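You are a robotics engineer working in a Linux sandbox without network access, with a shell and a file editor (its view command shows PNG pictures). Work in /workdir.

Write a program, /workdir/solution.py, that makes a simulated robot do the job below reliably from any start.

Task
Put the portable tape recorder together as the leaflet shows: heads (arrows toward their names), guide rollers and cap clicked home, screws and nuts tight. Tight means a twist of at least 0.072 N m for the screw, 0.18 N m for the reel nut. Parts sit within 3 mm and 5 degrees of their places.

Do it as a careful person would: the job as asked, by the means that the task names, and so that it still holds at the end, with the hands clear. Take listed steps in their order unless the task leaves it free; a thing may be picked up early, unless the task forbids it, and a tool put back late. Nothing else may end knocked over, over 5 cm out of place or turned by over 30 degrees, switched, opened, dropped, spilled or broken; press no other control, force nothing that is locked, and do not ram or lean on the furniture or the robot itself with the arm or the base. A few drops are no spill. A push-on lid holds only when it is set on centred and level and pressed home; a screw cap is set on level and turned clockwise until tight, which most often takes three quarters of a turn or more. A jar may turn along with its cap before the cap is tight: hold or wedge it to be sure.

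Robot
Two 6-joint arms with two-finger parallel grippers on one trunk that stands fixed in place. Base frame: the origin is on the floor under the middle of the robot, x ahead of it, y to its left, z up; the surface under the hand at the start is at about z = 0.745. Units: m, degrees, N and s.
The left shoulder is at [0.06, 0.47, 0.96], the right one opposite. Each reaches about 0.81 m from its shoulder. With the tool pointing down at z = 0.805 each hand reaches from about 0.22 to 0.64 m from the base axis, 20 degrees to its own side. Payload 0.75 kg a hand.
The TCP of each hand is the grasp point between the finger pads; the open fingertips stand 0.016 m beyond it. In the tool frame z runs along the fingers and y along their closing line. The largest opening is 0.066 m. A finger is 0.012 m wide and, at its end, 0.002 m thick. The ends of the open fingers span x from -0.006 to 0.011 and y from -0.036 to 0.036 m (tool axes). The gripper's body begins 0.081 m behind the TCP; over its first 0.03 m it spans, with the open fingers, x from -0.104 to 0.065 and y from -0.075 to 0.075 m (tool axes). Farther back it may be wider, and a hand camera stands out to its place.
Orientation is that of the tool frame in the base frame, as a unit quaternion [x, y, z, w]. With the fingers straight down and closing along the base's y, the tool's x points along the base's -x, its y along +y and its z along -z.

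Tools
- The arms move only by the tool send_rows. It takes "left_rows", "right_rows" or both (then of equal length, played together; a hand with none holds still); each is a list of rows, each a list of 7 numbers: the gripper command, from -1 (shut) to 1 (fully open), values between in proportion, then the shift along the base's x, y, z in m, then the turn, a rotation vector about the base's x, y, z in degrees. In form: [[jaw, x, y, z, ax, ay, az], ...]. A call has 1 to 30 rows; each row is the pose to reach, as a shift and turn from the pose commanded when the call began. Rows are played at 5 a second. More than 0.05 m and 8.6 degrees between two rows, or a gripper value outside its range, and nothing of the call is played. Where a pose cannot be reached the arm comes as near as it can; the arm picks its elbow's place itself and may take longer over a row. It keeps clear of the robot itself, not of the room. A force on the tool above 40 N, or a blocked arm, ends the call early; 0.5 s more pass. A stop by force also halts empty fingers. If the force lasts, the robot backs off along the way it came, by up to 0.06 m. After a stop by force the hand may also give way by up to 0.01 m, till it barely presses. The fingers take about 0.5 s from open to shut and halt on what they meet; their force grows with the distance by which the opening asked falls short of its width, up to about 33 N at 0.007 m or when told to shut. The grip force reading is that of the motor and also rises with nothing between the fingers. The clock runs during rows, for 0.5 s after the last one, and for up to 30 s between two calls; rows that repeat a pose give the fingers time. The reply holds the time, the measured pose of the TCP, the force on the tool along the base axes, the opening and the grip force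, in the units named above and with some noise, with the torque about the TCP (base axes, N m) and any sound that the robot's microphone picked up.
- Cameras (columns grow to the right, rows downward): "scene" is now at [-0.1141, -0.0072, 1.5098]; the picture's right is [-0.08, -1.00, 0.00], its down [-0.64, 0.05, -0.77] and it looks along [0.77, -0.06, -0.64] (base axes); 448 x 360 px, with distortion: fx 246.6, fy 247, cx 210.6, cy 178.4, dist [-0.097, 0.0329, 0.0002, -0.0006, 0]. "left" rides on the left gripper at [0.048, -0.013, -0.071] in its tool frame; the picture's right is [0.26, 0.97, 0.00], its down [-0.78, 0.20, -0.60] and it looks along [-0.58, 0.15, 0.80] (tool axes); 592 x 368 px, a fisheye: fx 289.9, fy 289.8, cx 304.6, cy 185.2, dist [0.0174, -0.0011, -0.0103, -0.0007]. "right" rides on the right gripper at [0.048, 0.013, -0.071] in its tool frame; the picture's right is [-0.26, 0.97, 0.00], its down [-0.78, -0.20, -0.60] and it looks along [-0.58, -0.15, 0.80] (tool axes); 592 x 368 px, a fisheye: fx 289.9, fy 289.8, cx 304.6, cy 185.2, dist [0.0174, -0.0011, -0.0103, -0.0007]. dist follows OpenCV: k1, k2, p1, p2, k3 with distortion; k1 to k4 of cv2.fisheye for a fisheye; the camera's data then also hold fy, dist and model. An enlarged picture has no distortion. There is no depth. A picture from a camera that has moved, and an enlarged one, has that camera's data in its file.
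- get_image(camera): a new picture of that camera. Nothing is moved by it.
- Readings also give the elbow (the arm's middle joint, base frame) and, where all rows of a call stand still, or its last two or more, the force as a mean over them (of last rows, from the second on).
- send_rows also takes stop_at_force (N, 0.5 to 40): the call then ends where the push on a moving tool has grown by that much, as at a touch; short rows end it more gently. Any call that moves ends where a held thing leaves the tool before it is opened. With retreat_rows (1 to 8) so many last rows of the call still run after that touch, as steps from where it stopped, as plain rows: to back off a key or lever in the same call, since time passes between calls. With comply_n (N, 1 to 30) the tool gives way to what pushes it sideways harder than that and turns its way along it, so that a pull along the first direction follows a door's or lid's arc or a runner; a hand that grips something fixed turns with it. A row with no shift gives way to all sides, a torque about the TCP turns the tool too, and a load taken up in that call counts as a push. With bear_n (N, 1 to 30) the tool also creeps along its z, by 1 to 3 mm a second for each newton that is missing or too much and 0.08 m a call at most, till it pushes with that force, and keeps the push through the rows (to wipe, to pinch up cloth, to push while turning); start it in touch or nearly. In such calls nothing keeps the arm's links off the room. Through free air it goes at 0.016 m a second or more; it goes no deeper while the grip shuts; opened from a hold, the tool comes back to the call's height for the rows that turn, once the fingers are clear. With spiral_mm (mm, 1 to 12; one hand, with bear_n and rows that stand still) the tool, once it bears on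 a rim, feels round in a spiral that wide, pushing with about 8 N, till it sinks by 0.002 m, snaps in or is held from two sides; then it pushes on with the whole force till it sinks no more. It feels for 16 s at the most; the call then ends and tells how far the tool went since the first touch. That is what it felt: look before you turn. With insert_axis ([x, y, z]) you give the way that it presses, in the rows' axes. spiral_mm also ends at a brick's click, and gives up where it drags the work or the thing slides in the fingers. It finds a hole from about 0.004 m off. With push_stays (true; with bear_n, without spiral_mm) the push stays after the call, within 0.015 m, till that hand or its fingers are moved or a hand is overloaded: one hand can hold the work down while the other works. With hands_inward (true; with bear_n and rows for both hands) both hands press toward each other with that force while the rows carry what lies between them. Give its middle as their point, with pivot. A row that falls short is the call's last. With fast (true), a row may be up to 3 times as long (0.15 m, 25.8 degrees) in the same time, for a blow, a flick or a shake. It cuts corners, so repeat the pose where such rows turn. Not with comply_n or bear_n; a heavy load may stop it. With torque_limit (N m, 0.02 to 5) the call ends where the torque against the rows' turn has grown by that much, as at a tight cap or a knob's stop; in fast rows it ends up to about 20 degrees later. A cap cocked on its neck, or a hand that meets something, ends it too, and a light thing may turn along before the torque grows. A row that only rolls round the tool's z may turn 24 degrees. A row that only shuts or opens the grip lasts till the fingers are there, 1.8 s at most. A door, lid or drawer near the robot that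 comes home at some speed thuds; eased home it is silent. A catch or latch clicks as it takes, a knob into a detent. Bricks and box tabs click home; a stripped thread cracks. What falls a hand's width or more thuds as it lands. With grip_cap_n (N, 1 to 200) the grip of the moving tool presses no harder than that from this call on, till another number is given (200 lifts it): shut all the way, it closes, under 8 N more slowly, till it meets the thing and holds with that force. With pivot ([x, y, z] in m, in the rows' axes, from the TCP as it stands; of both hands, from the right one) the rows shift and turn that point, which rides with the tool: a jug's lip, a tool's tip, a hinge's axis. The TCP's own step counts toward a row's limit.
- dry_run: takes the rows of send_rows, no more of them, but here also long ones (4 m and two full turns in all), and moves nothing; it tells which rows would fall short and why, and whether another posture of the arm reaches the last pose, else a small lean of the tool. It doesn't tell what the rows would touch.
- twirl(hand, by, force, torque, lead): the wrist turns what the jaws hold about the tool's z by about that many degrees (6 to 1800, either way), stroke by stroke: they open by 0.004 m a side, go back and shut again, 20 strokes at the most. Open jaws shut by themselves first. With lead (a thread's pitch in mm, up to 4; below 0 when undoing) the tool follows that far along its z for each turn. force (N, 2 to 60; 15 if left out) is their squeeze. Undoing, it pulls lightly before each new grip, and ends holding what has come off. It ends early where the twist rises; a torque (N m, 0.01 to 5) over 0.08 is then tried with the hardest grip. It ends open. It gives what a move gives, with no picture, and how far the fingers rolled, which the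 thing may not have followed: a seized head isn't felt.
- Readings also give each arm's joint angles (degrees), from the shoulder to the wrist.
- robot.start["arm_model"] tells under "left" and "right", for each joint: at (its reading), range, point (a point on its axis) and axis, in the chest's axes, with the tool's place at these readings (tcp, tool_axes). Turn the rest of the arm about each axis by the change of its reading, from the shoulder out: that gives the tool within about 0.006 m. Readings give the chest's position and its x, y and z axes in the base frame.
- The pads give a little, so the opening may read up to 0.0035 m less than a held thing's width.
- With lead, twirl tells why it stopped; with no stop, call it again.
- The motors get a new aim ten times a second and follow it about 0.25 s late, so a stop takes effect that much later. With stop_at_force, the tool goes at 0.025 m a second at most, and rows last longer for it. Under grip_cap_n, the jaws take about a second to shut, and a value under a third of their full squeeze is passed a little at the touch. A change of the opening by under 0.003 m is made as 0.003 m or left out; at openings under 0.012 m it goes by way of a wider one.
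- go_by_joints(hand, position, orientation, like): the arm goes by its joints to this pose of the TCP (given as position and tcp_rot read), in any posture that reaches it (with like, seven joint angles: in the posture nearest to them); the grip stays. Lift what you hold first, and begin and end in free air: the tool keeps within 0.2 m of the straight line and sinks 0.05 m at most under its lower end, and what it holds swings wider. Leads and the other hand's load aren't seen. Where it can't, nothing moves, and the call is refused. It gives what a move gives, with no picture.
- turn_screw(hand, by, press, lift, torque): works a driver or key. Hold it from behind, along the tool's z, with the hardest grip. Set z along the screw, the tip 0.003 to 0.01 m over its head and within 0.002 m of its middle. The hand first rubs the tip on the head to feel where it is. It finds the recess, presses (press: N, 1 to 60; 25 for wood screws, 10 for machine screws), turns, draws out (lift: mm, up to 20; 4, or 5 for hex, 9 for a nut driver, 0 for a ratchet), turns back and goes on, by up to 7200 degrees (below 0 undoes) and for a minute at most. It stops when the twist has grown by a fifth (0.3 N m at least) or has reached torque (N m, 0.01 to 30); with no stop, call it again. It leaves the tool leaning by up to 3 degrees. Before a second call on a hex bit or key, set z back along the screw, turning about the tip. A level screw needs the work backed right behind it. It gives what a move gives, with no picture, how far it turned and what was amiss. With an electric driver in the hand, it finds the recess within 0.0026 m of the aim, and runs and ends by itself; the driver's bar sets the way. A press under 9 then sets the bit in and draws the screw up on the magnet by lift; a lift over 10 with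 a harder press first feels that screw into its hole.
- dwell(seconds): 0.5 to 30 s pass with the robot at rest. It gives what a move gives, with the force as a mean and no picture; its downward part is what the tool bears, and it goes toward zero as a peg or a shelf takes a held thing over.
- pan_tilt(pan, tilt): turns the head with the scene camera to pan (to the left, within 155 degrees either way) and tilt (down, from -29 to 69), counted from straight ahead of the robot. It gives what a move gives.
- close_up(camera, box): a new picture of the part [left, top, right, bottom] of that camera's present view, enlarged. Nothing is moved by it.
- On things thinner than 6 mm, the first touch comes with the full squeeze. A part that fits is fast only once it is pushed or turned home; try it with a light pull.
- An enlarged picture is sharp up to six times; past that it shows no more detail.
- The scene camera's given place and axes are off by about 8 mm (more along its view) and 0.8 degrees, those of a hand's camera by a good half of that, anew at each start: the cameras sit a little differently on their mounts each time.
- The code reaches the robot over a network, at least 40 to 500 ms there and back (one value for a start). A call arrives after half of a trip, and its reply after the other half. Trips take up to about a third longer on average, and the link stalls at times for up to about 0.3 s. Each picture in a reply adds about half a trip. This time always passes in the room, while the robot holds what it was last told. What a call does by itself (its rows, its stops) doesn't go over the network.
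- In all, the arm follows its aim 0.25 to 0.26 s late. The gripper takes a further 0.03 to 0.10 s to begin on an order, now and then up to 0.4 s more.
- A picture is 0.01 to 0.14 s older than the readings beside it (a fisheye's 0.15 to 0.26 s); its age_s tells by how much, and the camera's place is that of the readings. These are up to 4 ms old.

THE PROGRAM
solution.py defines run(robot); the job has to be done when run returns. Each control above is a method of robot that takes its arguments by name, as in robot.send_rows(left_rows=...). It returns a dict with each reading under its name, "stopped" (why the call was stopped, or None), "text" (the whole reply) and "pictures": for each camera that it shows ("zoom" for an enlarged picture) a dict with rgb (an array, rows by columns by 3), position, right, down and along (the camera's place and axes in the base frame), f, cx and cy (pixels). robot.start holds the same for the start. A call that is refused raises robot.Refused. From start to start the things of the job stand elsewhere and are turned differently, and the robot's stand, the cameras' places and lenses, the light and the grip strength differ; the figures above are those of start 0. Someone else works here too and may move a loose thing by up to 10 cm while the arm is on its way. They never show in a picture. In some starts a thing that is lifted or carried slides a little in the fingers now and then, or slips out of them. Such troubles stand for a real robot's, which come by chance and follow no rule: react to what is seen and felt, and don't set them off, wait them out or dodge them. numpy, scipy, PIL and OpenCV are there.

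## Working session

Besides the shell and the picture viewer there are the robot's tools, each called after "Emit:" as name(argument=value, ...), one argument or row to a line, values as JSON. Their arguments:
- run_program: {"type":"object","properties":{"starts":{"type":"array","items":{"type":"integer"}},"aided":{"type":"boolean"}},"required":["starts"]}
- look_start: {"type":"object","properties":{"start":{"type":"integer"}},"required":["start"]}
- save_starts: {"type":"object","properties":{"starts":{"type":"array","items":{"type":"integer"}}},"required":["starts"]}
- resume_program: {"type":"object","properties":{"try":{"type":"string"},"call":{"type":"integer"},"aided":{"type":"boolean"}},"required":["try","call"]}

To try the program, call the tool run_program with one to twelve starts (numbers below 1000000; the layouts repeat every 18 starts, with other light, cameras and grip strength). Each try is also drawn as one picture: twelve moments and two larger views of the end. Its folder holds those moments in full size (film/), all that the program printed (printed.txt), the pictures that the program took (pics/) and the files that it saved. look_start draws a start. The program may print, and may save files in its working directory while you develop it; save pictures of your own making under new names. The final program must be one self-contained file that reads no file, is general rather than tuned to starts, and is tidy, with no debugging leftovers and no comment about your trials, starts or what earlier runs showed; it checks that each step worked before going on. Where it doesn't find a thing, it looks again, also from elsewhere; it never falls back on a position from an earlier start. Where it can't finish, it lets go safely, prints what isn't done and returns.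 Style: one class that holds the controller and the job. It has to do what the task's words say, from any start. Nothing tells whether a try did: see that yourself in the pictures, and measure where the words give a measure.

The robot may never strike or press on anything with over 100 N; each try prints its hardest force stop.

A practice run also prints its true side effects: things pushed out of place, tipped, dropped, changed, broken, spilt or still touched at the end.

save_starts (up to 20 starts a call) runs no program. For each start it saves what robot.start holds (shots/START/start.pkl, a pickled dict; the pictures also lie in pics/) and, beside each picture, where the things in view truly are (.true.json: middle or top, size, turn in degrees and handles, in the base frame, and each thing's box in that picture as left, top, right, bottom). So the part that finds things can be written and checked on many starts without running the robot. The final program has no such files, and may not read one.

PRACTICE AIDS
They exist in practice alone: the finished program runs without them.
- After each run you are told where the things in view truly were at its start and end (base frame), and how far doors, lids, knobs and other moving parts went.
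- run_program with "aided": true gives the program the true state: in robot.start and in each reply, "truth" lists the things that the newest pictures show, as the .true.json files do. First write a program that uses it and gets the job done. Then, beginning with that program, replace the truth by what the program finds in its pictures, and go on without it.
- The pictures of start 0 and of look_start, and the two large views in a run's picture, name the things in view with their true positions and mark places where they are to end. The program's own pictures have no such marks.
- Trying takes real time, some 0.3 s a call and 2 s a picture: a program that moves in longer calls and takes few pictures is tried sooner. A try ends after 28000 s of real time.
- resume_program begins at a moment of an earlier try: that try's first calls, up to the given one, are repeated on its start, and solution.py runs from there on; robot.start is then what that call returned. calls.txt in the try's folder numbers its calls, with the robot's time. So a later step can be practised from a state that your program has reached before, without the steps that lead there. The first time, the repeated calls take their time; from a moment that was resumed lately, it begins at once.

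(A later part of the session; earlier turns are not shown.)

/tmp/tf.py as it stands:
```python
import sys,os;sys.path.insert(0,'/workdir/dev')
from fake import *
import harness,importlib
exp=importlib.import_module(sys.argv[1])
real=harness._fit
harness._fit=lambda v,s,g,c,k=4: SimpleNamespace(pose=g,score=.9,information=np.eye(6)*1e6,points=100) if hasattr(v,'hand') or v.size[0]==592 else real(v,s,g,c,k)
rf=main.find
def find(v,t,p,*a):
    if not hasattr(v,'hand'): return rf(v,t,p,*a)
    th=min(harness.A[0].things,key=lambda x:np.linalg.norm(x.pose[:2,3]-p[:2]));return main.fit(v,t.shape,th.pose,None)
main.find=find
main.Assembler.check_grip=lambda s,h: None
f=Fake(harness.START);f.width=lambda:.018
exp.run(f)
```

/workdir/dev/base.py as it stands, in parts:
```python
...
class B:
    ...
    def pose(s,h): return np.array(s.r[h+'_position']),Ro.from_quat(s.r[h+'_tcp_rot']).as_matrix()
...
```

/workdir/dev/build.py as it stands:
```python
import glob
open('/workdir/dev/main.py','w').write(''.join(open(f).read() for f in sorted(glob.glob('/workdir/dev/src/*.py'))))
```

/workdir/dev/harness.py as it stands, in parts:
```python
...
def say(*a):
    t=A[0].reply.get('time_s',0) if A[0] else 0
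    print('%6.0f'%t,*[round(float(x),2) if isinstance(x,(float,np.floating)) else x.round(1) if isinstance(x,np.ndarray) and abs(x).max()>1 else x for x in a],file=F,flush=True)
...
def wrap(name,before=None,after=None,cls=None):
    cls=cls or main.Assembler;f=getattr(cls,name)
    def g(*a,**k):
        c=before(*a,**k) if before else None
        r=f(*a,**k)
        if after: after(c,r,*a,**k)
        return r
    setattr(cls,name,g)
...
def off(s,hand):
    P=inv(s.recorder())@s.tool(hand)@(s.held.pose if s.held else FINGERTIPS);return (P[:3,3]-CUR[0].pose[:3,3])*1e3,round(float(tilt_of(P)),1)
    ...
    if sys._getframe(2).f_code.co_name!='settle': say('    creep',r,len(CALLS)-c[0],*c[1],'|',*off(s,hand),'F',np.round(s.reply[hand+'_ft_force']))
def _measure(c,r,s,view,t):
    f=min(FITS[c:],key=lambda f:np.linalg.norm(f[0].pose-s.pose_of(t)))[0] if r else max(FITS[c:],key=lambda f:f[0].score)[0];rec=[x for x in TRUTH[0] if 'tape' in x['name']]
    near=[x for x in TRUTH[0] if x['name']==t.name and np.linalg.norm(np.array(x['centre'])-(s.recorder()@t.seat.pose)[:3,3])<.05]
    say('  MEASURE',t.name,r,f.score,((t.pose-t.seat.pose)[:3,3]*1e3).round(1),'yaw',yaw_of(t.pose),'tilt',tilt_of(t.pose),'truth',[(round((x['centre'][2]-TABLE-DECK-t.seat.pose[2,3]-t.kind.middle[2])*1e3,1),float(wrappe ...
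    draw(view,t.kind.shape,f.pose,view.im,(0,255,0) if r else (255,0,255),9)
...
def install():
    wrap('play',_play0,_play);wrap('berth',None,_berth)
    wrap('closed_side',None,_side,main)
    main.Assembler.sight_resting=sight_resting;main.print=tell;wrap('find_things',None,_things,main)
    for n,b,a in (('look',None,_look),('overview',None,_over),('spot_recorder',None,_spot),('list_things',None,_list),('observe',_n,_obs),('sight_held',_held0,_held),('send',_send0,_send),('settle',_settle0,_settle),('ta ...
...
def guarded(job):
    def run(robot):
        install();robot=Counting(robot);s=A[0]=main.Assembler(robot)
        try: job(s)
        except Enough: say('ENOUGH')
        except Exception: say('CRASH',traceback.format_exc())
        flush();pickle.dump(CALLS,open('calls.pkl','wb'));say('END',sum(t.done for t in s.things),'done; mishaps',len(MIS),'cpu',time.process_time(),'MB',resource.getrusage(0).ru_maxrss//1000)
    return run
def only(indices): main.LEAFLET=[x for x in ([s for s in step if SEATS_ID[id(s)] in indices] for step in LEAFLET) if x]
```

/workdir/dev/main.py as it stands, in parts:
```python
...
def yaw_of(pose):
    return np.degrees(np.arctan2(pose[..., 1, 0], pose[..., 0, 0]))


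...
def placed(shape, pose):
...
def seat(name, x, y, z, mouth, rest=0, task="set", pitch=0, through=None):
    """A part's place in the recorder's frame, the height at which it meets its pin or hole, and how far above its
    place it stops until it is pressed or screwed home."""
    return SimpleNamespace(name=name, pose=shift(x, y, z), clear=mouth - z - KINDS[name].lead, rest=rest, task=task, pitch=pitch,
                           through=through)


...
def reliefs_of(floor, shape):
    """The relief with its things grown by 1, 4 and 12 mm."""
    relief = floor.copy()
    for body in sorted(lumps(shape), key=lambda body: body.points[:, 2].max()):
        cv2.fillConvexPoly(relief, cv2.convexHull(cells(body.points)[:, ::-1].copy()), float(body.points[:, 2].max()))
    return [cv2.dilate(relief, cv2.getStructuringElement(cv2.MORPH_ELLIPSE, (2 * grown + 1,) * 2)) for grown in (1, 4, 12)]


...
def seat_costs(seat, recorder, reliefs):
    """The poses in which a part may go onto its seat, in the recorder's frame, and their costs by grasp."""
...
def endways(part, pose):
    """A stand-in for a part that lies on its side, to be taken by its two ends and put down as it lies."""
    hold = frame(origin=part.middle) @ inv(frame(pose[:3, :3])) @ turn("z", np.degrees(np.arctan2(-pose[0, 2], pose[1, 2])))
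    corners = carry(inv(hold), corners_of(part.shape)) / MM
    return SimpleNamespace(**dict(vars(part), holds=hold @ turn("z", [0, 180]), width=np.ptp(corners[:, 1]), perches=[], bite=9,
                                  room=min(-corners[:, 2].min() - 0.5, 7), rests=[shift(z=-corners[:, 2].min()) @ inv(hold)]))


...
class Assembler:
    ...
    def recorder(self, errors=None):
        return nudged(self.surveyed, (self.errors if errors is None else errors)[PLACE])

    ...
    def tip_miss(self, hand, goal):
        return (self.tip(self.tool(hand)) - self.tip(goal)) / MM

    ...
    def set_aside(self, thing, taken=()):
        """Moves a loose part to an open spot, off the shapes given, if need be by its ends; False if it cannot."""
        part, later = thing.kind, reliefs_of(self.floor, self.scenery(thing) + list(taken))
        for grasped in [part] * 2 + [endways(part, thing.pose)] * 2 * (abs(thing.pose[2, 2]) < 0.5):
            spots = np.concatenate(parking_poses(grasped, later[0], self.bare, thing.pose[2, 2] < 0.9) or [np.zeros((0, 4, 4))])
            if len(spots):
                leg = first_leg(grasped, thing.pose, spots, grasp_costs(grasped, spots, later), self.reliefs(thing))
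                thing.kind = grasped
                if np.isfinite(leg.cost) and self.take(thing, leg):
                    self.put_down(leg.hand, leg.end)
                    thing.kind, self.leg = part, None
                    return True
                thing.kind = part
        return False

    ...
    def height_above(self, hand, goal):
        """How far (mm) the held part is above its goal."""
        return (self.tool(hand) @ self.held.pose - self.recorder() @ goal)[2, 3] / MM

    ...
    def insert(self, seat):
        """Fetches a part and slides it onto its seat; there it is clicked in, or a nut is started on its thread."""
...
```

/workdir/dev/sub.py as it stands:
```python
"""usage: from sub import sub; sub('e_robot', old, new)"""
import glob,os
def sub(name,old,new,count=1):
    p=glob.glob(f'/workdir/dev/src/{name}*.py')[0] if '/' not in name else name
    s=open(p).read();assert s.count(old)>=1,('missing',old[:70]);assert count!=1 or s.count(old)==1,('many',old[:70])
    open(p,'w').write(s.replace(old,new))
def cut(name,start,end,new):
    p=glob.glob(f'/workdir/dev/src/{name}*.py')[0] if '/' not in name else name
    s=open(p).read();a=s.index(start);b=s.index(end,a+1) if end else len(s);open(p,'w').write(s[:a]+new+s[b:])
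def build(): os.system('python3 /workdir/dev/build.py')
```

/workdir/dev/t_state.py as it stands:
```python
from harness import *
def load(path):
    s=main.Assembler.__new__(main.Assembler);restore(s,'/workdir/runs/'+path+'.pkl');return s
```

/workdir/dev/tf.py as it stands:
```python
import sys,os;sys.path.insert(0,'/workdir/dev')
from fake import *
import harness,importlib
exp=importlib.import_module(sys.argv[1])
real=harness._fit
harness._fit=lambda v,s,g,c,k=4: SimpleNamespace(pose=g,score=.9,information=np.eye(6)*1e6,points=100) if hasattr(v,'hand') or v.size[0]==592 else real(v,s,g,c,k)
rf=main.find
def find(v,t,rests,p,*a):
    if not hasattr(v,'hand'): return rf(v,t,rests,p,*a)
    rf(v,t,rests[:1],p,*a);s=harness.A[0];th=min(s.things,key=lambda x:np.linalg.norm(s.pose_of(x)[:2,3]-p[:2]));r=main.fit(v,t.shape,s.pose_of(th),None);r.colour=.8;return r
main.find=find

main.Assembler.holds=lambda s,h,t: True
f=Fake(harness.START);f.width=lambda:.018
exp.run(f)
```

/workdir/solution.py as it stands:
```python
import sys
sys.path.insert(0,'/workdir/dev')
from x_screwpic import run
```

```bash
cd /workdir/dev; cat src/d_plan.py; cat t_room.py
```

```text
# ---------------------------------------------------------------- choosing grasps
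# A relief is a map of the heights of everything on the table, in cells of a millimetre.

LEANS, TURNS = np.arange(-140, 141, 5), np.arange(-240, 241, 10)
PAD_MIDDLE, PAD_HALF, FINGERTIP, LEAST_OVERLAP = 2.9, 5, 16, 5
CLICK = 32  # N
PARKING_SPOTS = [(0.42, 0), (0.33, 0), (0.36, 0.14), (0.36, -0.14), (0.42, 0.3), (0.42, -0.3)]


def cells(points):
    return ((points[..., :2] - MAP_CORNER) / MM).astype(np.int32).clip(0, np.array(MAP_SIZE) - 1)


def heights_at(relief, points):
    cell = cells(points)
    return relief[cell[..., 0], cell[..., 1]]


def reliefs_of(floor, shape):
    """The relief with its things grown by 1, 4 and 12 mm."""
    relief = floor.copy()
    for body in sorted(lumps(shape), key=lambda body: body.points[:, 2].max()):
        cv2.fillConvexPoly(relief, cv2.convexHull(cells(body.points)[:, ::-1].copy()), float(body.points[:, 2].max()))
    return [cv2.dilate(relief, cv2.getStructuringElement(cv2.MORPH_ELLIPSE, (2 * grown + 1,) * 2)) for grown in (1, 4, 12)]


def headroom(relief, poses, points):
    """For each pose, how far (mm) the lowest of some points that ride with it stays above a relief."""
    lowest = []
    for some in np.array_split(np.float32(poses), len(poses) // 1000 + 1):
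        spots = np.float32(points) @ some[:, :3, :3].transpose(0, 2, 1) + some[:, None, :3, 3]
        lowest.append((spots[..., 2] - heights_at(relief, spots)).min(1))
    return np.concatenate(lowest) / MM


def tools_for(holds, leans, room, bite=9):
    """Tool poses that take holds with the middle of the pads, or nearer their lower corner where room (mm) is short,
    and no farther than `bite` from the fingertips."""
    tools = holds @ leaning(0, leans)
    sine, cosine = tools[..., 2, 0], np.maximum(-tools[..., 2, 2], 0.3)
    inset = np.minimum(PAD_HALF, 0.5 * room / np.maximum(abs(sine), 1e-3))
    x, z = PAD_MIDDLE - np.sign(sine) * (PAD_HALF - inset), FINGERTIP - np.minimum((room - inset * abs(sine)) / cosine, bite)
    tools[..., :3, 3] -= (x[..., None] * tools[..., :3, 0] + z[..., None] * tools[..., :3, 2]) * MM
    return tools


def rise_for(tools, reliefs, gap, give):
    """How far (mm) tool poses must be raised for the fingertips to clear what stands around, how far they would be for
    comfort, and which of the two to take if they may be raised by `give`."""
    needed, wished = (np.maximum(-headroom(relief, tools, hand_points(gap)[0]), 0) for relief in reliefs[:2])
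    return needed, wished, np.where(wished > give, needed, wished)


def tool_costs(hand, tools, reliefs, gap, give=1, push=0):
    """How bad tool poses are for an arm, if they may be raised by `give` mm over what stands around; infinite if unfit."""
    flat = tools.reshape(-1, 4, 4)
    costs = ramp(180 - tilt_of(flat), 5, 61) + np.where(abs(flat[:, 2, 1]) < 0.25, 0, np.inf)
    able = np.isfinite(costs)
    costs[able] += strain(hand, flat[able], push)
    able = np.isfinite(costs)
    flat, body = flat[able], hand_points(gap)[1]
    needed, wished, rise = rise_for(flat, reliefs, gap, give)
    spare = [headroom(relief, flat, body) + rise for relief in reliefs]
    costs[able] += (np.where((needed > give) | (spare[0] < 1), np.inf, 0.15 * needed) + 0.1 * wished.clip(max=8)
                    + ((15 - spare[1]).clip(0, 25) / 12) ** 2 + 0.5 * (spare[2] < 3))
    return costs.reshape(tools.shape[:-2])


def copies(part, pose):
    """The poses that are the same as one, for a part that is symmetric about its axis."""
    return pose @ turn("z", np.arange(0, 360, part.period if abs(pose[2, 2]) > 0.9 else 360))


def nearest_copy(part, pose, other):
    alike = copies(part, pose)
    return alike[np.einsum("kij,ij->k", alike[:, :3, :3], other[:3, :3]).argmax()]


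def grasp_costs(part, poses, reliefs, give=1, push=0):
    """Costs by pose, hand, hold and lean."""
    tools = tools_for((poses[:, None] @ part.holds)[:, :, None], LEANS, part.room, part.bite)
    return np.stack([tool_costs(hand, tools, reliefs, part.width + 9, give, push) for hand in HANDS], 1)


def seat_costs(seat, recorder, reliefs):
    """The poses in which a part may go onto its seat, in the recorder's frame, and their costs by grasp."""
    part, yaws = KINDS[seat.name], np.arange(0, 360, 10 if seat.name != "head cover" else 360)
    goals = seat.pose @ turn("z", yaws)
    costs = grasp_costs(part, recorder @ shift(z=seat.rest * (seat.task == "screw")) @ goals, reliefs,
                        push=CLICK * (seat.task == "click"))
    if seat.through:
        costs += np.interp(LEANS, (-50, -40, 0), (0, 2, 4.5))  # from above, the camera sees best where the tip is
    elif seat.task == "screw":
        costs = np.max([np.roll(costs, back, 0) for back in range(6)], 0)
    elif seat.task == "click" and part.period == 360:
        askew = abs(wrapped(yaws))[:, None, None, None]
        costs += np.where(askew <= 10, 0.15 * askew, 14 + askew / 100) + 1.5 * (LEANS > 0)
    return goals, costs


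def within_reach(recorder, floor):
    """Whether the hands can serve all seats of a recorder that stands so with some ease."""
    shape = placed(RECORDER.shape, recorder)
    for each in SEATS:
        if seat_costs(each, recorder, reliefs_of(floor, shape))[1].min() > 3.5:
            return False
        shape += placed(KINDS[each.name].shape, recorder @ each.pose)
    return True


def pin_grasps(recorder, reliefs):
    """The best pair of pins to tow the recorder by: a grasp for each hand, in the recorder's frame."""
    options = []
    for x, y, height in PIN_PAIRS:
        total, grasps = 0, {}
        for hand, side in zip(HANDS, np.sign(recorder[1, 0]) * np.array([1, -1])):
            holds = shift(side * x, y, height) @ turn("z", np.arange(0, 360, 10))
            tools = tools_for(holds[:, None], LEANS, height - 4, 14).reshape(-1, 4, 4)
            costs = tool_costs(hand, recorder @ tools, reliefs, 24)
            grasps[hand], total = tools[costs.argmin()], total + costs.min()
        options.append(SimpleNamespace(cost=total, grasps=grasps))
    return min(options, key=lambda option: option.cost)


def footprint(part):
    """Points all through a part."""
    points = []
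    for body in lumps(part.shape):
        points += [np.linspace(body.points.mean(0), corner, 2 + int(part.radius / 0.008)) for corner in body.points]
    return np.unique((np.vstack(points) / 0.004).round() * 0.004, axis=0)


def parking_poses(part, relief, bare, toppled=False):
    """Ways to put a part down on the bare table or on the deck: for each of some spots and rests, one for each turn.
    A round part that has toppled may be put down on its side."""
    rests = part.rests + [each for each in part.perches if toppled and part.period < 90 and abs(each[2, 2]) < 0.1]
    grid = np.stack(np.mgrid[0.25:0.66:0.008, -0.44:0.44:0.008], -1).reshape(-1, 2)
    yaws, points, groups = np.arange(0, 360, 15), footprint(part), []
    for height, anchors in ((TABLE, PARKING_SPOTS), (TABLE + DECK, PARKING_SPOTS[:1])):
        even = abs(relief - height) < MM
        space = np.minimum(cv2.distanceTransform(np.uint8(even), cv2.DIST_L2, 3) - 10,
                           cv2.distanceTransform(np.uint8(bare | (height > TABLE)), cv2.DIST_L2, 3) - 12)
        spots = grid[heights_at(space, grid) > 0]
        for rest in rests if len(spots) else ():
            turns = turn("z", yaws * (part.period == 360 or rest[2, 2] < 0.9)) @ rest
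            outlines = [cv2.convexHull(np.float32(carry(each, points)[:, :2]))[:, 0] for each in turns]
            clear = np.array([heights_at(space, spots[:, None] + np.vstack(np.linspace(each, np.roll(each, 1, 0), 8))).min(1)
                              for each in outlines])
            for anchor in anchors:
                merit = np.where(clear > 0, np.minimum(clear, 20) * MM, -1) - 0.2 * np.linalg.norm(spots - anchor, axis=1)
                poses = turn("z", yaws) @ rest
                poses[:, :3, 3] += np.c_[spots[merit.argmax(1)], np.full(len(yaws), height)]
                groups.append(poses[merit.max(1) > -0.04])
    return [each for each in groups if len(each)]


def endways(part, pose):
    """A stand-in for a part that lies on its side, to be taken by its two ends and put down as it lies."""
    hold = frame(origin=part.middle) @ inv(frame(pose[:3, :3])) @ turn("z", np.degrees(np.arctan2(-pose[0, 2], pose[1, 2])))
    corners = carry(inv(hold), corners_of(part.shape)) / MM
    return SimpleNamespace(**dict(vars(part), holds=hold @ turn("z", [0, 180]), width=np.ptp(corners[:, 1]), perches=[], bite=9,
                                  room=min(-corners[:, 2].min() - 0.5, 7), rests=[shift(z=-corners[:, 2].min()) @ inv(hold)]))


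def first_leg(part, pose, goals, goal_costs, reliefs, bare=None, barred=()):
    """The first move on the cheapest way from a resting pose to one of the goals, if need be over bare spots on the table."""
    starts = copies(part, pose)
    above_hold = (carry(pose, corners_of(part.shape))[:, 2].max() - (pose @ part.holds)[:, 2, 3].max()) / MM
    give = above_hold + min(part.room, part.bite) - LEAST_OVERLAP
    if part.period < 90 and abs(pose[2, 2]) < 0.9:
        give = min(give, max(part.room - 3, 0.5))
    start_costs = grasp_costs(part, starts, reliefs, give)
    for leg in barred:
        start_costs[:, HANDS.index(leg.hand), :, abs(LEANS - leg.lean) < 8] += 1.5
    ends, end_costs = goals, goal_costs
    if bare is not None and (start_costs.min(0) + goal_costs.min(0)).min() > 3:
        groups = parking_poses(part, reliefs[0], bare, pose[2, 2] < 0.9)
        spots = np.concatenate(groups or [np.zeros((0, 4, 4))])
        costs = grasp_costs(part, spots, reliefs) + 2.0 * (spots[:, 2, 3] > TABLE + DECK / 2)[:, None, None, None]
        leaving = np.concatenate([np.broadcast_to(block.min(0), block.shape) if part.period < 90 and abs(each[0, 2, 2]) > 0.9
                                  else block for each, block in zip(groups, np.split(costs, np.cumsum([len(g) for g in groups])))]
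                                 or [costs])
        ends = np.concatenate([goals, spots])
        for _ in range(3):
            onward = (leaving + end_costs.min(0)).min((1, 2, 3)) + 2.5
            end_costs = np.concatenate([goal_costs, costs + onward[:, None, None, None]])
    totals = start_costs.min(0) + end_costs.min(0)
    hand, hold, lean = np.unravel_index(totals.argmin(), totals.shape)
    start, end = (each[:, hand, hold, lean].argmin() for each in (start_costs, end_costs))
    tool = tools_for(starts[start] @ part.holds[hold], LEANS[[lean]], part.room, part.bite)
    rise = rise_for(tool, reliefs, part.width + 9, give)[2][0]
    return SimpleNamespace(cost=totals.min(), rise=rise, hand=HANDS[hand], hold=part.holds[hold], lean=LEANS[lean],
                           start=starts[start], end=ends[end], last=end < len(goals))


def best_stroke(part, pose, reliefs, penalty, anywhere):
    """The hand, grasp and turn (degrees) that turn a fitted part best, with a penalty for each of the TURNS."""
    costs = grasp_costs(part, pose @ turn("z", np.arange(0, 360, 10)), reliefs, push=CLICK * (not anywhere))
    back, forth = (np.maximum.accumulate([np.roll(costs, -way * step, 0) for step in range(25)]) for way in (-1, 1))
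    totals = np.concatenate([back[:0:-1], forth])[:, :36 if anywhere else 1] + penalty[:, None, None, None, None]
    by, start, hand, hold, lean = np.unravel_index(totals.argmin(), totals.shape)
    return SimpleNamespace(cost=totals.min(), hand=HANDS[hand], by=TURNS[by],
                           grasp=tools_for(turn("z", 10 * start) @ part.holds[hold], LEANS[lean], part.room, part.bite))
from t_state import *
for p in sorted(glob.glob('/workdir/runs/031_start186/state*.pkl'))[-3:]:
    s=load(p.split('runs/')[1][:-4]);seat=s.next_seat();th=next(t for t in s.things if t.name==seat.name and not t.seat)
    print(p[-13:],seat.name,(inv(s.recorder())@th.pose)[:3,3]*1e3,(inv(s.recorder())@th.pose)[:3,2])
    rel=s.reliefs(th);goals,costs=seat_costs(seat,s.recorder(),rel);l=first_leg(th.kind,th.pose,s.recorder()@goals,costs,rel,s.bare);print(' normal',l.cost,l.rise,l.lean)
    def take(t,leg): print('  take',t.name,t.kind.width,t.kind.room,leg.hand,leg.cost,leg.lean,leg.rise,leg.end[:3,3]*1e3,tilt_of(leg.end));return False
    s.take=take;t0=time.process_time()
    try: s.make_room(th)
    except Mishap as e: print('  ',e,time.process_time()-t0)
```

```bash
cd /workdir/dev; python3 - <<'E'
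from sub import *
sub('e_robot','''        for grasped in [part] * 2 + [endways(part, thing.pose)] * 2 * (abs(thing.pose[2, 2]) < 0.5):
''','''        for grasped in [part] * 2 + ([endways(part, thing.pose)] * 2 if abs(thing.pose[2, 2]) < 0.5 else []):
''')
build()
E
timeout 500 python3 t_room.py
```

```text
state0101.pkl erase head [ -50.44 -131.17  -60.34] [ 0.99  0.12 -0.  ]
 normal inf 43.42228 -140
  take erase head 26.10065907746597 7 left 1.3115723523151699 -30 0.0 [398.22 155.78 754.01] 89.9965371221228
  take erase head 26.10065907746597 7 left 1.3115723523151699 -30 0.0 [398.22 155.78 754.01] 89.9965371221228
   there is no way to bring the erase head to its place 7.066345893
state0120.pkl erase head [ -50.55 -131.1   -60.35] [ 0.99  0.11 -0.  ]
 normal inf 49.61705 -140
  take erase head 26.103513457270374 7 left 1.3017568067352459 -25 0.0 [397.37 154.67 754.01] 89.98153405710578
  take erase head 26.103513457270374 7 left 1.3017568067352459 -25 0.0 [397.37 154.67 754.01] 89.98153405710578
   there is no way to bring the erase head to its place 5.745637196999999
state0139.pkl erase head [ -50.44 -131.17  -60.34] [ 0.99  0.12 -0.  ]
 normal inf 43.4255 -140
  take erase head 26.10082273974397 7 left 1.311401844926268 -30 0.0 [398.22 155.78 754.01] 89.99567714258204
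  take erase head 26.10082273974397 7 left 1.311401844926268 -30 0.0 [398.22 155.78 754.01] 89.99567714258204
   there is no way to bring the erase head to its place 6.990919344000002
```

```bash
cd /workdir; python3 - <<'E'
import glob,re,collections,numpy as np
H=collections.defaultdict(list);R=collections.defaultdict(list)
for f in sorted(glob.glob('runs/031_*/log.txt')):
    L=[l for l in open(f) if '##' not in l];cur=None
    for i,l in enumerate(L):
        w=l.split()
        if len(w)<3: continue
        if w[1]=='=====': cur=' '.join(w[2:-2])
        if w[1]=='held':
            sc=float(w[2]);H[cur].append(sc)
            if sc<0.38: print(f[5:17],cur,l[:110].rstrip())
            n=L[i+1].split()
            if n[1]=='rec':
                R[cur].append(float(n[3]))
                if n[2]=='False': print(f[5:17],cur,'REC',L[i+1][:90].rstrip())
for k in H: print(k,len(H[k]),np.percentile(H[k],[0,5,25,50]).round(2),np.percentile(R[k],[0,5,25,50]).round(2))
E
cd /tmp/fake/start3 && (timeout 550 python3 /workdir/dev/tf.py full >/dev/null 2>&1; grep -E "MISHAP|CRASH|END" log.txt | head -20)
```

```text
031_start180 empty reel REC   1986   rec False 0.34 0.33 0.34 124 [-0.1  0.3  0.2  0.1  0.1 -0. ]
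031_start181 pinch roller   1447   held 0.26 0.25 grip at [ 6.1  0.  15.8] slid [0. 0. 0.] [0. 0. 0.] gap 22.3
031_start181 pinch roller   1452   held 0.22 0.25 grip at [ 6.1  0.  15.8] slid [0. 0. 0.] [0. 0. 0.] gap 22.3
031_start181 pinch roller   1489   held 0.23 0.24 grip at [ 6.1  0.  15.8] slid [0. 0. 0.] [0. 0. 0.] gap 22.3
031_start181 pinch roller   1497   held 0.26 0.27 grip at [ 6.1  0.  15.8] slid [0. 0. 0.] [0. 0. 0.] gap 22.3
031_start181 pinch roller   1524   held 0.24 0.26 grip at [ 6.1  0.  15.8] slid [0. 0. 0.] [0. 0. 0.] gap 22.0
031_start181 pinch roller   1528   held 0.22 0.30 grip at [ 6.1  0.  15.8] slid [0. 0. 0.] [0. 0. 0.] gap 22.0
031_start181 pinch roller   1558   held 0.23 0.28 grip at [ 6.1  0.  15.8] slid [0. 0. 0.] [0. 0. 0.] gap 22.0
031_start181 empty reel REC   2000   rec False 0.24 0.23 0.22 122 [ 0.4 -0.3  0.  -0.   0.1 -0.1]
031_start181 empty reel REC   2005   rec False 0.20 0.24 0.25 108 [ 1.1 -1.1 -0.2  0.1  0.1  0.6]
031_start181 empty reel REC   2059   rec False 0.39 0.40 0.40 382 [ 0.5  1.3  0.2 -0.3  0.  -0.2]
031_start181 empty reel REC   2063   rec False 0.38 0.40 0.42 325 [ 0.3  1.2  0.4 -0.3  0.1 -0.2]
031_start187 empty reel REC   1757   rec False 0.20 0.30 0.37 360 [ 3.3 -6.2  2.1 -0.1 -0.5  1.7]
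031_start187 empty reel REC   1766   rec False 0.32 0.35 0.38 316 [ 3.4 -6.6  0.7  0.1  0.   1.6]
031_start187 empty reel REC   1838   rec False 0.29 0.32 0.39 364 [13.7  6.9 -1.3  0.3 -0.4 -2.1]
031_start187 empty reel REC   1842   rec False 0.22 0.28 0.38 367 [17.8  4.6 -0.3 -0.1 -0.1 -2.3]
031_start187 empty reel REC   1870   rec False 0.29 0.29 0.40 368 [11.7  9.6  0.3  0.3  0.  -1.9]
031_start187 empty reel REC   1874   rec False 0.23 0.22 0.37 370 [19.3  5.1 -0.7 -0.  -0.3 -2.1]
031_start187 empty reel REC   1899   rec False 0.21 0.30 0.40 332 [ 6.1 12.7 -0.   0.2 -0.1 -1.9]
031_start187 empty reel REC   1902   rec False 0.22 0.26 0.36 364 [17.5  5.4 -0.3 -0.  -0.3 -2.1]
031_start187 empty reel REC   2030   rec False 0.23 0.29 0.23 366 [ 1.6  2.4 -0.3  0.4 -0.2 -0.4]
031_start187 empty reel REC   2034   rec False 0.28 0.30 0.32 352 [ 3.5  1.2  0.2 -0.   0.2 -1.7]
031_start187 empty reel REC   2057   rec False 0.23 0.25 0.30 368 [15.7  0.3 -0.  -0.3 -0.1 -1.7]
031_start187 empty reel REC   2063   rec False 0.26 0.29 0.28 342 [ 0.2 -0.4 -1.1  0.1 -0.5 -0.1]
031_start187 empty reel REC   2093   rec False 0.28 0.32 0.32 310 [ 1.3 -1.4 -0.5  0.5 -0.6  0.4]
031_start187 empty reel REC   2097   rec False 0.27 0.27 0.26 354 [-0.6 -0.1 -0.3 -0.4 -0.1 -0.3]
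031_start187 empty reel REC   2176   rec False 0.28 0.28 0.41 367 [11.   8.5  0.2  0.   0.  -1.7]
031_start187 empty reel REC   2180   rec False 0.19 0.27 0.34 367 [14.1  5.5 -0.4 -0.1 -0.2 -2.1]
031_start187 empty reel REC   2200   rec False 0.23 0.31 0.34 339 [ 1.8 11.5 -0.1 -0.1  0.  -1.7]
031_start187 empty reel REC   2207   rec False 0.22 0.26 0.36 368 [17.3  5.  -0.7 -0.1 -0.2 -2.2]
031_start187 empty reel REC   2234   rec False 0.29 0.30 0.40 371 [ 9.3 10.4  0.5  0.   0.1 -1.7]
031_start187 empty reel REC   2244   rec False 0.18 0.39 0.36 266 [-3.2  2.7  2.4 -0.1  0.4 -1.1]
031_start189 empty reel REC   1816   rec False 0.23 0.23 0.22 375 [-0.2  0.4  0.8 -0.3 -0.2  0.1]
031_start189 empty reel REC   1820   rec False 0.31 0.32 0.31 348 [-0.4 -0.2  1.  -0.2 -0.3 -0. ]
031_start189 empty reel REC   1872   rec False 0.29 0.29 0.29 352 [ 1.   0.1 -0.3  0.   0.1 -0.1]
031_start189 empty reel REC   1875   rec False 0.33 0.35 0.34 308 [ 0.5  0.2  0.8 -0.4 -0.1 -0.1]
031_start192 empty reel REC   1746   rec False 0.32 0.33 0.33 366 [-1.  -0.5  0.9 -0.  -0.2 -0. ]
031_start192 empty reel REC   1750   rec False 0.28 0.28 0.27 337 [-0.8 -0.7  0.6 -0.  -0.  -0. ]
031_start192 empty reel REC   1808   rec False 0.32 0.34 0.33 357 [ 0.8 -0.2  0.9  0.4  0.3  0.1]
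031_start192 empty reel REC   1812   rec False 0.33 0.34 0.34 338 [ 0.4  1.5 -0.3 -0.1 -0.3  0.2]
031_start194 empty reel REC   2286   rec False 0.38 0.38 0.38 368 [ 0.1 -0.4  0.1 -0.1  0.1  0. ]
031_start196 empty reel REC   1944   rec False 0.32 0.32 0.33 339 [-0.3 -1.   0.7  0.1 -0.1  0.1]
031_start196 empty reel REC   1955   rec False 0.37 0.37 0.36 329 [-0.3 -1.3  0.7  0.2 -0.3 -0. ]
erase head 62 [0.6  0.7  0.83 0.86] [0.73 0.74 0.78 0.82]
record head 55 [0.59 0.68 0.82 0.86] [0.66 0.73 0.76 0.8 ]
playback head 58 [0.54 0.69 0.81 0.85] [0.71 0.75 0.78 0.8 ]
head cover 24 [0.86 0.87 0.92 0.94] [0.8  0.81 0.84 0.86]
screw 77 [0.39 0.52 0.63 0.67] [0.67 0.72 0.77 0.81]
capstan sleeve 21 [0.78 0.78 0.82 0.87] [0.69 0.72 0.76 0.78]
pinch roller 28 [0.22 0.22 0.66 0.84] [0.69 0.72 0.81 0.84]
roller cap 35 [0.8  0.8  0.87 0.89] [0.54 0.58 0.67 0.73]
guide roller 65 [0.75 0.8  0.84 0.87] [0.68 0.72 0.77 0.83]
reel table 48 [0.87 0.89 0.94 0.95] [0.66 0.72 0.77 0.84]
empty reel 59 [0.67 0.74 0.82 0.85] [0.18 0.2  0.26 0.32]
reel nut 40 [0.58 0.6  0.64 0.68] [0.46 0.47 0.5  0.52]
   713 MISHAP screw: the screw does not go onto its place
  2043 MISHAP reel nut: the reel nut is not tight yet
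  2083 MISHAP reel nut: the reel nut is not tight yet
  2124 MISHAP reel nut: the reel nut is not tight yet
  2165 MISHAP reel nut: the reel nut is not tight yet
  2205 MISHAP reel nut: the reel nut is not tight yet
  2205 END 15 done; mishaps 6 cpu 238.78 MB 307
```

```bash
cd /tmp/fake/start3; grep -v '##' log.txt | awk '$1>=560 && $1<=720' | cut -c1-150 | head -70; cat /workdir/dev/t_reelrec.py; sed -n 1,60p /workdir/dev/tf.py
```

```text
   571 look left -> v050
   571   held 0.90 grip at [ 3.  -0.  13.6] slid [-0. -0. -0.] [-0.  0. -0.] gap 18.0
   571   rec True 0.90 100 [ 0.  0.  0.  0.  0. -0.]
   571   MEASURE head cover True 0.9 [-0.  -0.  -1.1] yaw -0.16 tilt 0.0 truth []
   583   settle 13 calls, miss [-1.7 -2.5  0.4] of 1 Fz 0
   583 look left -> v051
   583   held 0.90 grip at [ 3.  -0.  13.6] slid [ 0. -0.  0.] [ 0.  0. -0.] gap 18.0
   583   rec True 0.90 100 [ 0.  0. -0. -0.  0. -0.]
   583   MEASURE head cover True 0.9 [-0.  -0.  -1.1] yaw -0.16 tilt 0.0 truth []
   595   settle 13 calls, miss [ 2.1  1.9 -0.1] of 0.5 Fz 0
   606 look left -> v052
   606   held 0.90 grip at [ 3.  -0.  13.6] slid [0. 0. 0.] [ 0. -0.  0.] gap 18.0
   606   rec True 0.90 100 [0. 0. 0. 0. 0. 0.]
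   606   MEASURE head cover True 0.9 [-0.  -0.  -1.1] yaw -0.16 tilt 0.0 truth []
   618   settle 13 calls, miss [ 2.1  1.9 -0.1] of 1 Fz 0
   619 look left -> v053
   619   held 0.90 grip at [ 3.  -0.  13.6] slid [-0.  0.  0.] [-0.  0.  0.] gap 18.0
   619   rec True 0.90 100 [ 0.  0.  0. -0.  0.  0.]
   619   MEASURE head cover True 0.9 [-0.  -0.  -1.1] yaw -0.16 tilt 0.0 truth []
   630   settle 13 calls, miss [-2.4 -1.8 -0.5] of 0.5 Fz 0
   661 look left -> v054
   661   held 0.90 grip at [ 3.  -0.  13.6] slid [0. 0. 0.] [-0. -0.  0.] gap 18.0
   661   rec True 0.90 100 [ 0. -0.  0.  0. -0. -0.]
   661   MEASURE head cover True 0.9 [-0.  -0.  -1.1] yaw -0.16 tilt 0.0 truth []
   673   settle 13 calls, miss [-1.7 -2.5  0.4] of 1 Fz 0
   673 look left -> v055
   673   held 0.90 grip at [ 3.  -0.  13.6] slid [-0. -0.  0.] [ 0.  0. -0.] gap 18.0
   673   rec True 0.90 100 [-0.  0.  0.  0.  0.  0.]
   673   MEASURE head cover True 0.9 [-0.  -0.  -1.1] yaw -0.16 tilt 0.0 truth []
   685   settle 13 calls, miss [ 2.1  1.9 -0.1] of 0.5 Fz 0
   713 MISHAP screw: the screw does not go onto its place
   713    in ['run', 'advance', 'insert']
from harness import *
import re
def world(name):
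    v=view_of(name);s=main.Assembler.__new__(main.Assembler);d=v.d
    s.things=[SimpleNamespace(name=n,kind=THINGS[n],pose=p,seat=k and SEATS[k-1],done=dn,h=h) for n,p,k,h,dn in d['things']]
    s.held=next((t for t in s.things if t.h),None);s.surveyed=d['rec'];s.errors=np.zeros(36)
    s.tool=lambda h:d['tool'];s.mount=lambda h:inv(d['tool'])@d['pose'];s.gap=lambda h:d['gap'];v.hand='left'
    return v,s
if __name__=='__main__':
  ims=[];out=[]
  for f in sorted(glob.glob('/workdir/runs/031*/log.txt'))[:int(sys.argv[1])]:
    seat=''
    for l in open(f):
        if '=====' in l: seat=l.split('=====')[1].strip()
        m=re.search(r'-> (v\d+)',l)
        if m: n=m[1]
        if ' rec ' in l and 'SURVEY' not in l and (seat.startswith('empty reel') or seat=='reel nut 16 insert'):
            v,s=world(f.split('/')[3]+'/'+n);things,shape=s.landmarks();s.restated(v,*things)
            r=fit(v,shape,s.recorder(),spread(1,.3),0);out.append((seat[0]=='e',s.held is not None,r.score))
            if len(ims)<6 and len(out)%2: im=draw(v,shape,r.pose);cv2.putText(im,'%s %.2f'%(n,r.score),(3,20),0,.7,(255,255,0),2);ims.append(im)
  o=np.array(out)
  for a in(1,0):
    for b in(1,0): print(a,b,np.sort(o[(o[:,0]==a)&(o[:,1]==b),2]))
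  sheet(ims,3)
import sys,os;sys.path.insert(0,'/workdir/dev')
from fake import *
import harness,importlib
exp=importlib.import_module(sys.argv[1])
real=harness._fit
harness._fit=lambda v,s,g,c,k=4: SimpleNamespace(pose=g,score=.9,information=np.eye(6)*1e6,points=100) if hasattr(v,'hand') or v.size[0]==592 else real(v,s,g,c,k)
rf=main.find
def find(v,t,rests,p,*a):
    if not hasattr(v,'hand'): return rf(v,t,rests,p,*a)
    rf(v,t,rests[:1],p,*a);s=harness.A[0];th=min(s.things,key=lambda x:np.linalg.norm(s.pose_of(x)[:2,3]-p[:2]));r=main.fit(v,t.shape,s.pose_of(th),None);r.colour=.8;return r
main.find=find

main.Assembler.holds=lambda s,h,t: True
f=Fake(harness.START);f.width=lambda:.018
exp.run(f)
```

```bash
cd /workdir/dev; timeout 560 python3 t_reelrec.py 12
```

```text
1 1 [0.3  0.31 0.32 0.32 0.33 0.37 0.37 0.38 0.41 0.42 0.43 0.44 0.45 0.56 0.58 0.59 0.59 0.61 0.61 0.67 0.71 0.71 0.71 0.73 0.73 0.73 0.74 0.74 0.74 0.75 0.76 0.76 0.77 0.77 0.78 0.78 0.78 0.79 0.79
 0.8  0.8  0.81 0.82 0.82 0.83 0.83 0.84 0.84 0.84 0.85 0.85 0.85 0.87 0.87 0.91 0.95]
1 0 [0.23 0.43 0.62 0.68 0.7  0.72 0.72 0.72 0.74 0.74 0.74 0.74 0.75 0.75 0.75 0.78 0.79 0.8  0.8  0.81]
0 1 [0.69 0.69 0.7  0.74 0.76 0.77 0.77 0.78 0.78 0.79 0.79 0.79 0.8  0.8  0.81 0.81 0.81 0.85]
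0 0 [0.68 0.69 0.71 0.77 0.77 0.78 0.78 0.81 0.81]
```

```bash
cd /workdir/dev; python3 - <<'E'
s=open('harness.py').read()
s=s.replace('''def _measure(c,r,s,view,t):''','''def _nudge(c,r,s,hand,goal):
    if sys._getframe(2).f_code.co_name=='ease': say('    ease',*off(s,hand),'miss',s.tip_miss(hand,goal).round(1),'F',np.round(s.reply[hand+'_ft_force']))
def _ease(c,r,s,hand,seat,goal): say('  EASE',r,s.height_above(hand,goal),'rest',seat.rest,'clear',seat.clear)
def _measure(c,r,s,view,t):''')
s=s.replace('''wrap('play',_play0,_play);''','''wrap('nudge',None,_nudge);wrap('ease',None,_ease);wrap('play',_play0,_play);''')
open('harness.py','w').write(s)
open('x_screws3.py','w').write('''from harness import *
def job(s):
    LIMIT.update(time=760,mishaps=4);only([3,4,5]);s.run()
run=guarded(job)
''')
open('../solution.py','w').write('''import sys
sys.path.insert(0,'/workdir/dev')
from x_screws3 import run
''')
E
cd /tmp/fake/start3 && (timeout 550 python3 /workdir/dev/tf.py x_screws3 >/dev/null 2>&1; grep -E "MISHAP|CRASH|END|EASE" log.txt | head -20; grep ease log.txt | head -20)
```

```text
   187   EASE False 16.63 rest 5 clear 15
   222   EASE False 17.69 rest 5 clear 15
   277   EASE False 16.66 rest 5 clear 15
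   312   EASE False 17.71 rest 5 clear 15
   367   EASE False 16.53 rest 5 clear 15
   421   EASE False 16.98 rest 5 clear 15
   422 MISHAP screw: the screw does not go onto its place
   479   EASE True 5.86 rest 5 clear 15
   577   EASE False 12.87 rest 5 clear 15
   596   EASE True 5.64 rest 5 clear 15
   762 END 1 done; mishaps 1 cpu 74.26 MB 276
   161     ease [-1.4  2.7 18.1] 0.3 miss [2.4 1.7 0.6] F [0 0 0]
   161     ease [ 1.4 -2.6 17.4] 0.1 miss [-2.4 -1.8 -0.6] F [0 0 0]
   162     ease [-0.7  2.6 17.9] 0.2 miss [2.4 1.1 0.4] F [0 0 0]
   163     ease [ 0.8 -2.6 17.4] 0.1 miss [-2.4 -1.2 -0.5] F [0 0 0]
   164     ease [-0.8  2.6 17.8] 0.2 miss [2.4 1.1 0.5] F [0 0 0]
   165     ease [ 0.8 -2.6 17.3] 0.1 miss [-2.4 -1.2 -0.5] F [0 0 0]
   166     ease [-0.8  2.6 17.8] 0.2 miss [2.4 1.1 0.5] F [0 0 0]
   167     ease [ 0.8 -2.6 17.3] 0.1 miss [-2.4 -1.2 -0.5] F [0 0 0]
   168     ease [-0.8  2.6 17.7] 0.2 miss [2.4 1.1 0.5] F [0 0 0]
   169     ease [ 0.8 -2.6 17.2] 0.1 miss [-2.4 -1.2 -0.5] F [0 0 0]
   170     ease [-0.8  2.6 17.7] 0.2 miss [2.4 1.1 0.5] F [0 0 0]
   170     ease [ 0.8 -2.6 17.2] 0.1 miss [-2.4 -1.2 -0.5] F [0 0 0]
   171     ease [-0.8  2.6 17.6] 0.2 miss [2.4 1.1 0.5] F [0 0 0]
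   172     ease [ 0.8 -2.6 17.1] 0.1 miss [-2.4 -1.2 -0.5] F [0 0 0]
   173     ease [-0.8  2.6 17.6] 0.2 miss [2.4 1.1 0.5] F [0 0 0]
   174     ease [ 0.8 -2.6 17. ] 0.1 miss [-2.4 -1.2 -0.5] F [0 0 0]
   175     ease [-0.8  2.6 17.5] 0.2 miss [2.4 1.1 0.5] F [0 0 0]
   176     ease [ 0.8 -2.6 17. ] 0.1 miss [-2.4 -1.2 -0.5] F [0 0 0]
   177     ease [-0.8  2.6 17.4] 0.2 miss [2.4 1.1 0.5] F [0 0 0]
   178     ease [ 0.8 -2.6 16.9] 0.1 miss [-2.4 -1.2 -0.5] F [0 0 0]
```

```bash
cd /workdir/dev; cat > t_reach.py <<'E'
from t_state import *
for d in sorted(glob.glob('/workdir/runs/031_*')):
    ps=sorted(glob.glob(d+'/state*.pkl'))
    for p in ps:
        s=load(p.split('runs/')[1][:-4])
        if s.moored: break
    rec=s.recorder();shape=placed(RECORDER.shape,rec);cs=[]
    for each in SEATS:
        cs.append(seat_costs(each,rec,reliefs_of(s.floor,shape))[1].min());shape+=placed(KINDS[each.name].shape,rec@each.pose)
    print(d[-3:],ps.index(p),(rec[:2,3]*1e3).round(),round(yaw_of(rec)),np.round(cs,1))
E
timeout 500 python3 t_reach.py
```

```text
180 0 [ 589. -112.] -91 [0.4 0.3 0.2 0.2 0.7 0.7 0.8 0.  0.  0.3 0.  2.1 0.1 0.8 0.1 1.8 0.2]
181 0 [557.   7.] -86 [0.3 0.4 0.5 0.2 0.7 0.7 0.8 0.  0.  0.  0.  0.3 0.4 0.2 0.3 0.5 0.7]
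182 0 [519. -58.] -91 [0.3 0.2 0.2 0.1 0.7 0.7 0.8 0.  0.  0.  0.  0.4 0.1 0.3 0.  0.6 0.1]
184 2 [531. -57.] 81 [0.4 0.7 2.2 0.6 0.7 1.  1.7 3.1 1.4 0.  0.4 0.  0.1 0.  0.1 0.  0.2]
186 0 [597. -37.] -92 [0.7 0.7 0.5 0.7 0.7 0.7 0.8 0.  0.  0.1 0.  2.1 0.4 0.9 0.3 2.1 0.6]
187 0 [520. -50.] -90 [0.3 0.2 0.2 0.1 0.7 0.7 0.8 0.  0.  0.  0.  0.3 0.1 0.2 0.  0.6 0.1]
189 0 [568. -54.] -85 [0.5 0.3 0.2 0.3 0.7 0.7 0.8 0.  0.  0.1 0.  0.9 0.2 0.5 0.2 1.2 0.3]
190 1 [536.  82.] -89 [0.  0.2 0.2 0.  0.6 0.7 0.9 0.1 0.1 0.  0.1 0.1 0.7 0.  0.4 0.1 0.9]
192 0 [583. -22.] -76 [0.5 0.5 0.7 0.5 0.7 0.7 0.9 0.  0.  0.  0.  0.5 0.8 0.3 0.4 1.  1.2]
194 0 [589.  66.] -94 [0.2 0.3 0.6 0.3 0.7 0.7 1.1 0.1 0.1 0.  0.1 0.3 1.6 0.2 0.9 0.5 2.3]
196 0 [515. -67.] -90 [0.3 0.2 0.1 0.  0.7 0.7 0.8 0.  0.  0.  0.  0.5 0.  0.3 0.  0.7 0.1]
197 0 [533. -11.] -93 [0.2 0.3 0.3 0.2 0.7 0.7 0.8 0.  0.  0.  0.  0.3 0.2 0.2 0.1 0.4 0.3]
```

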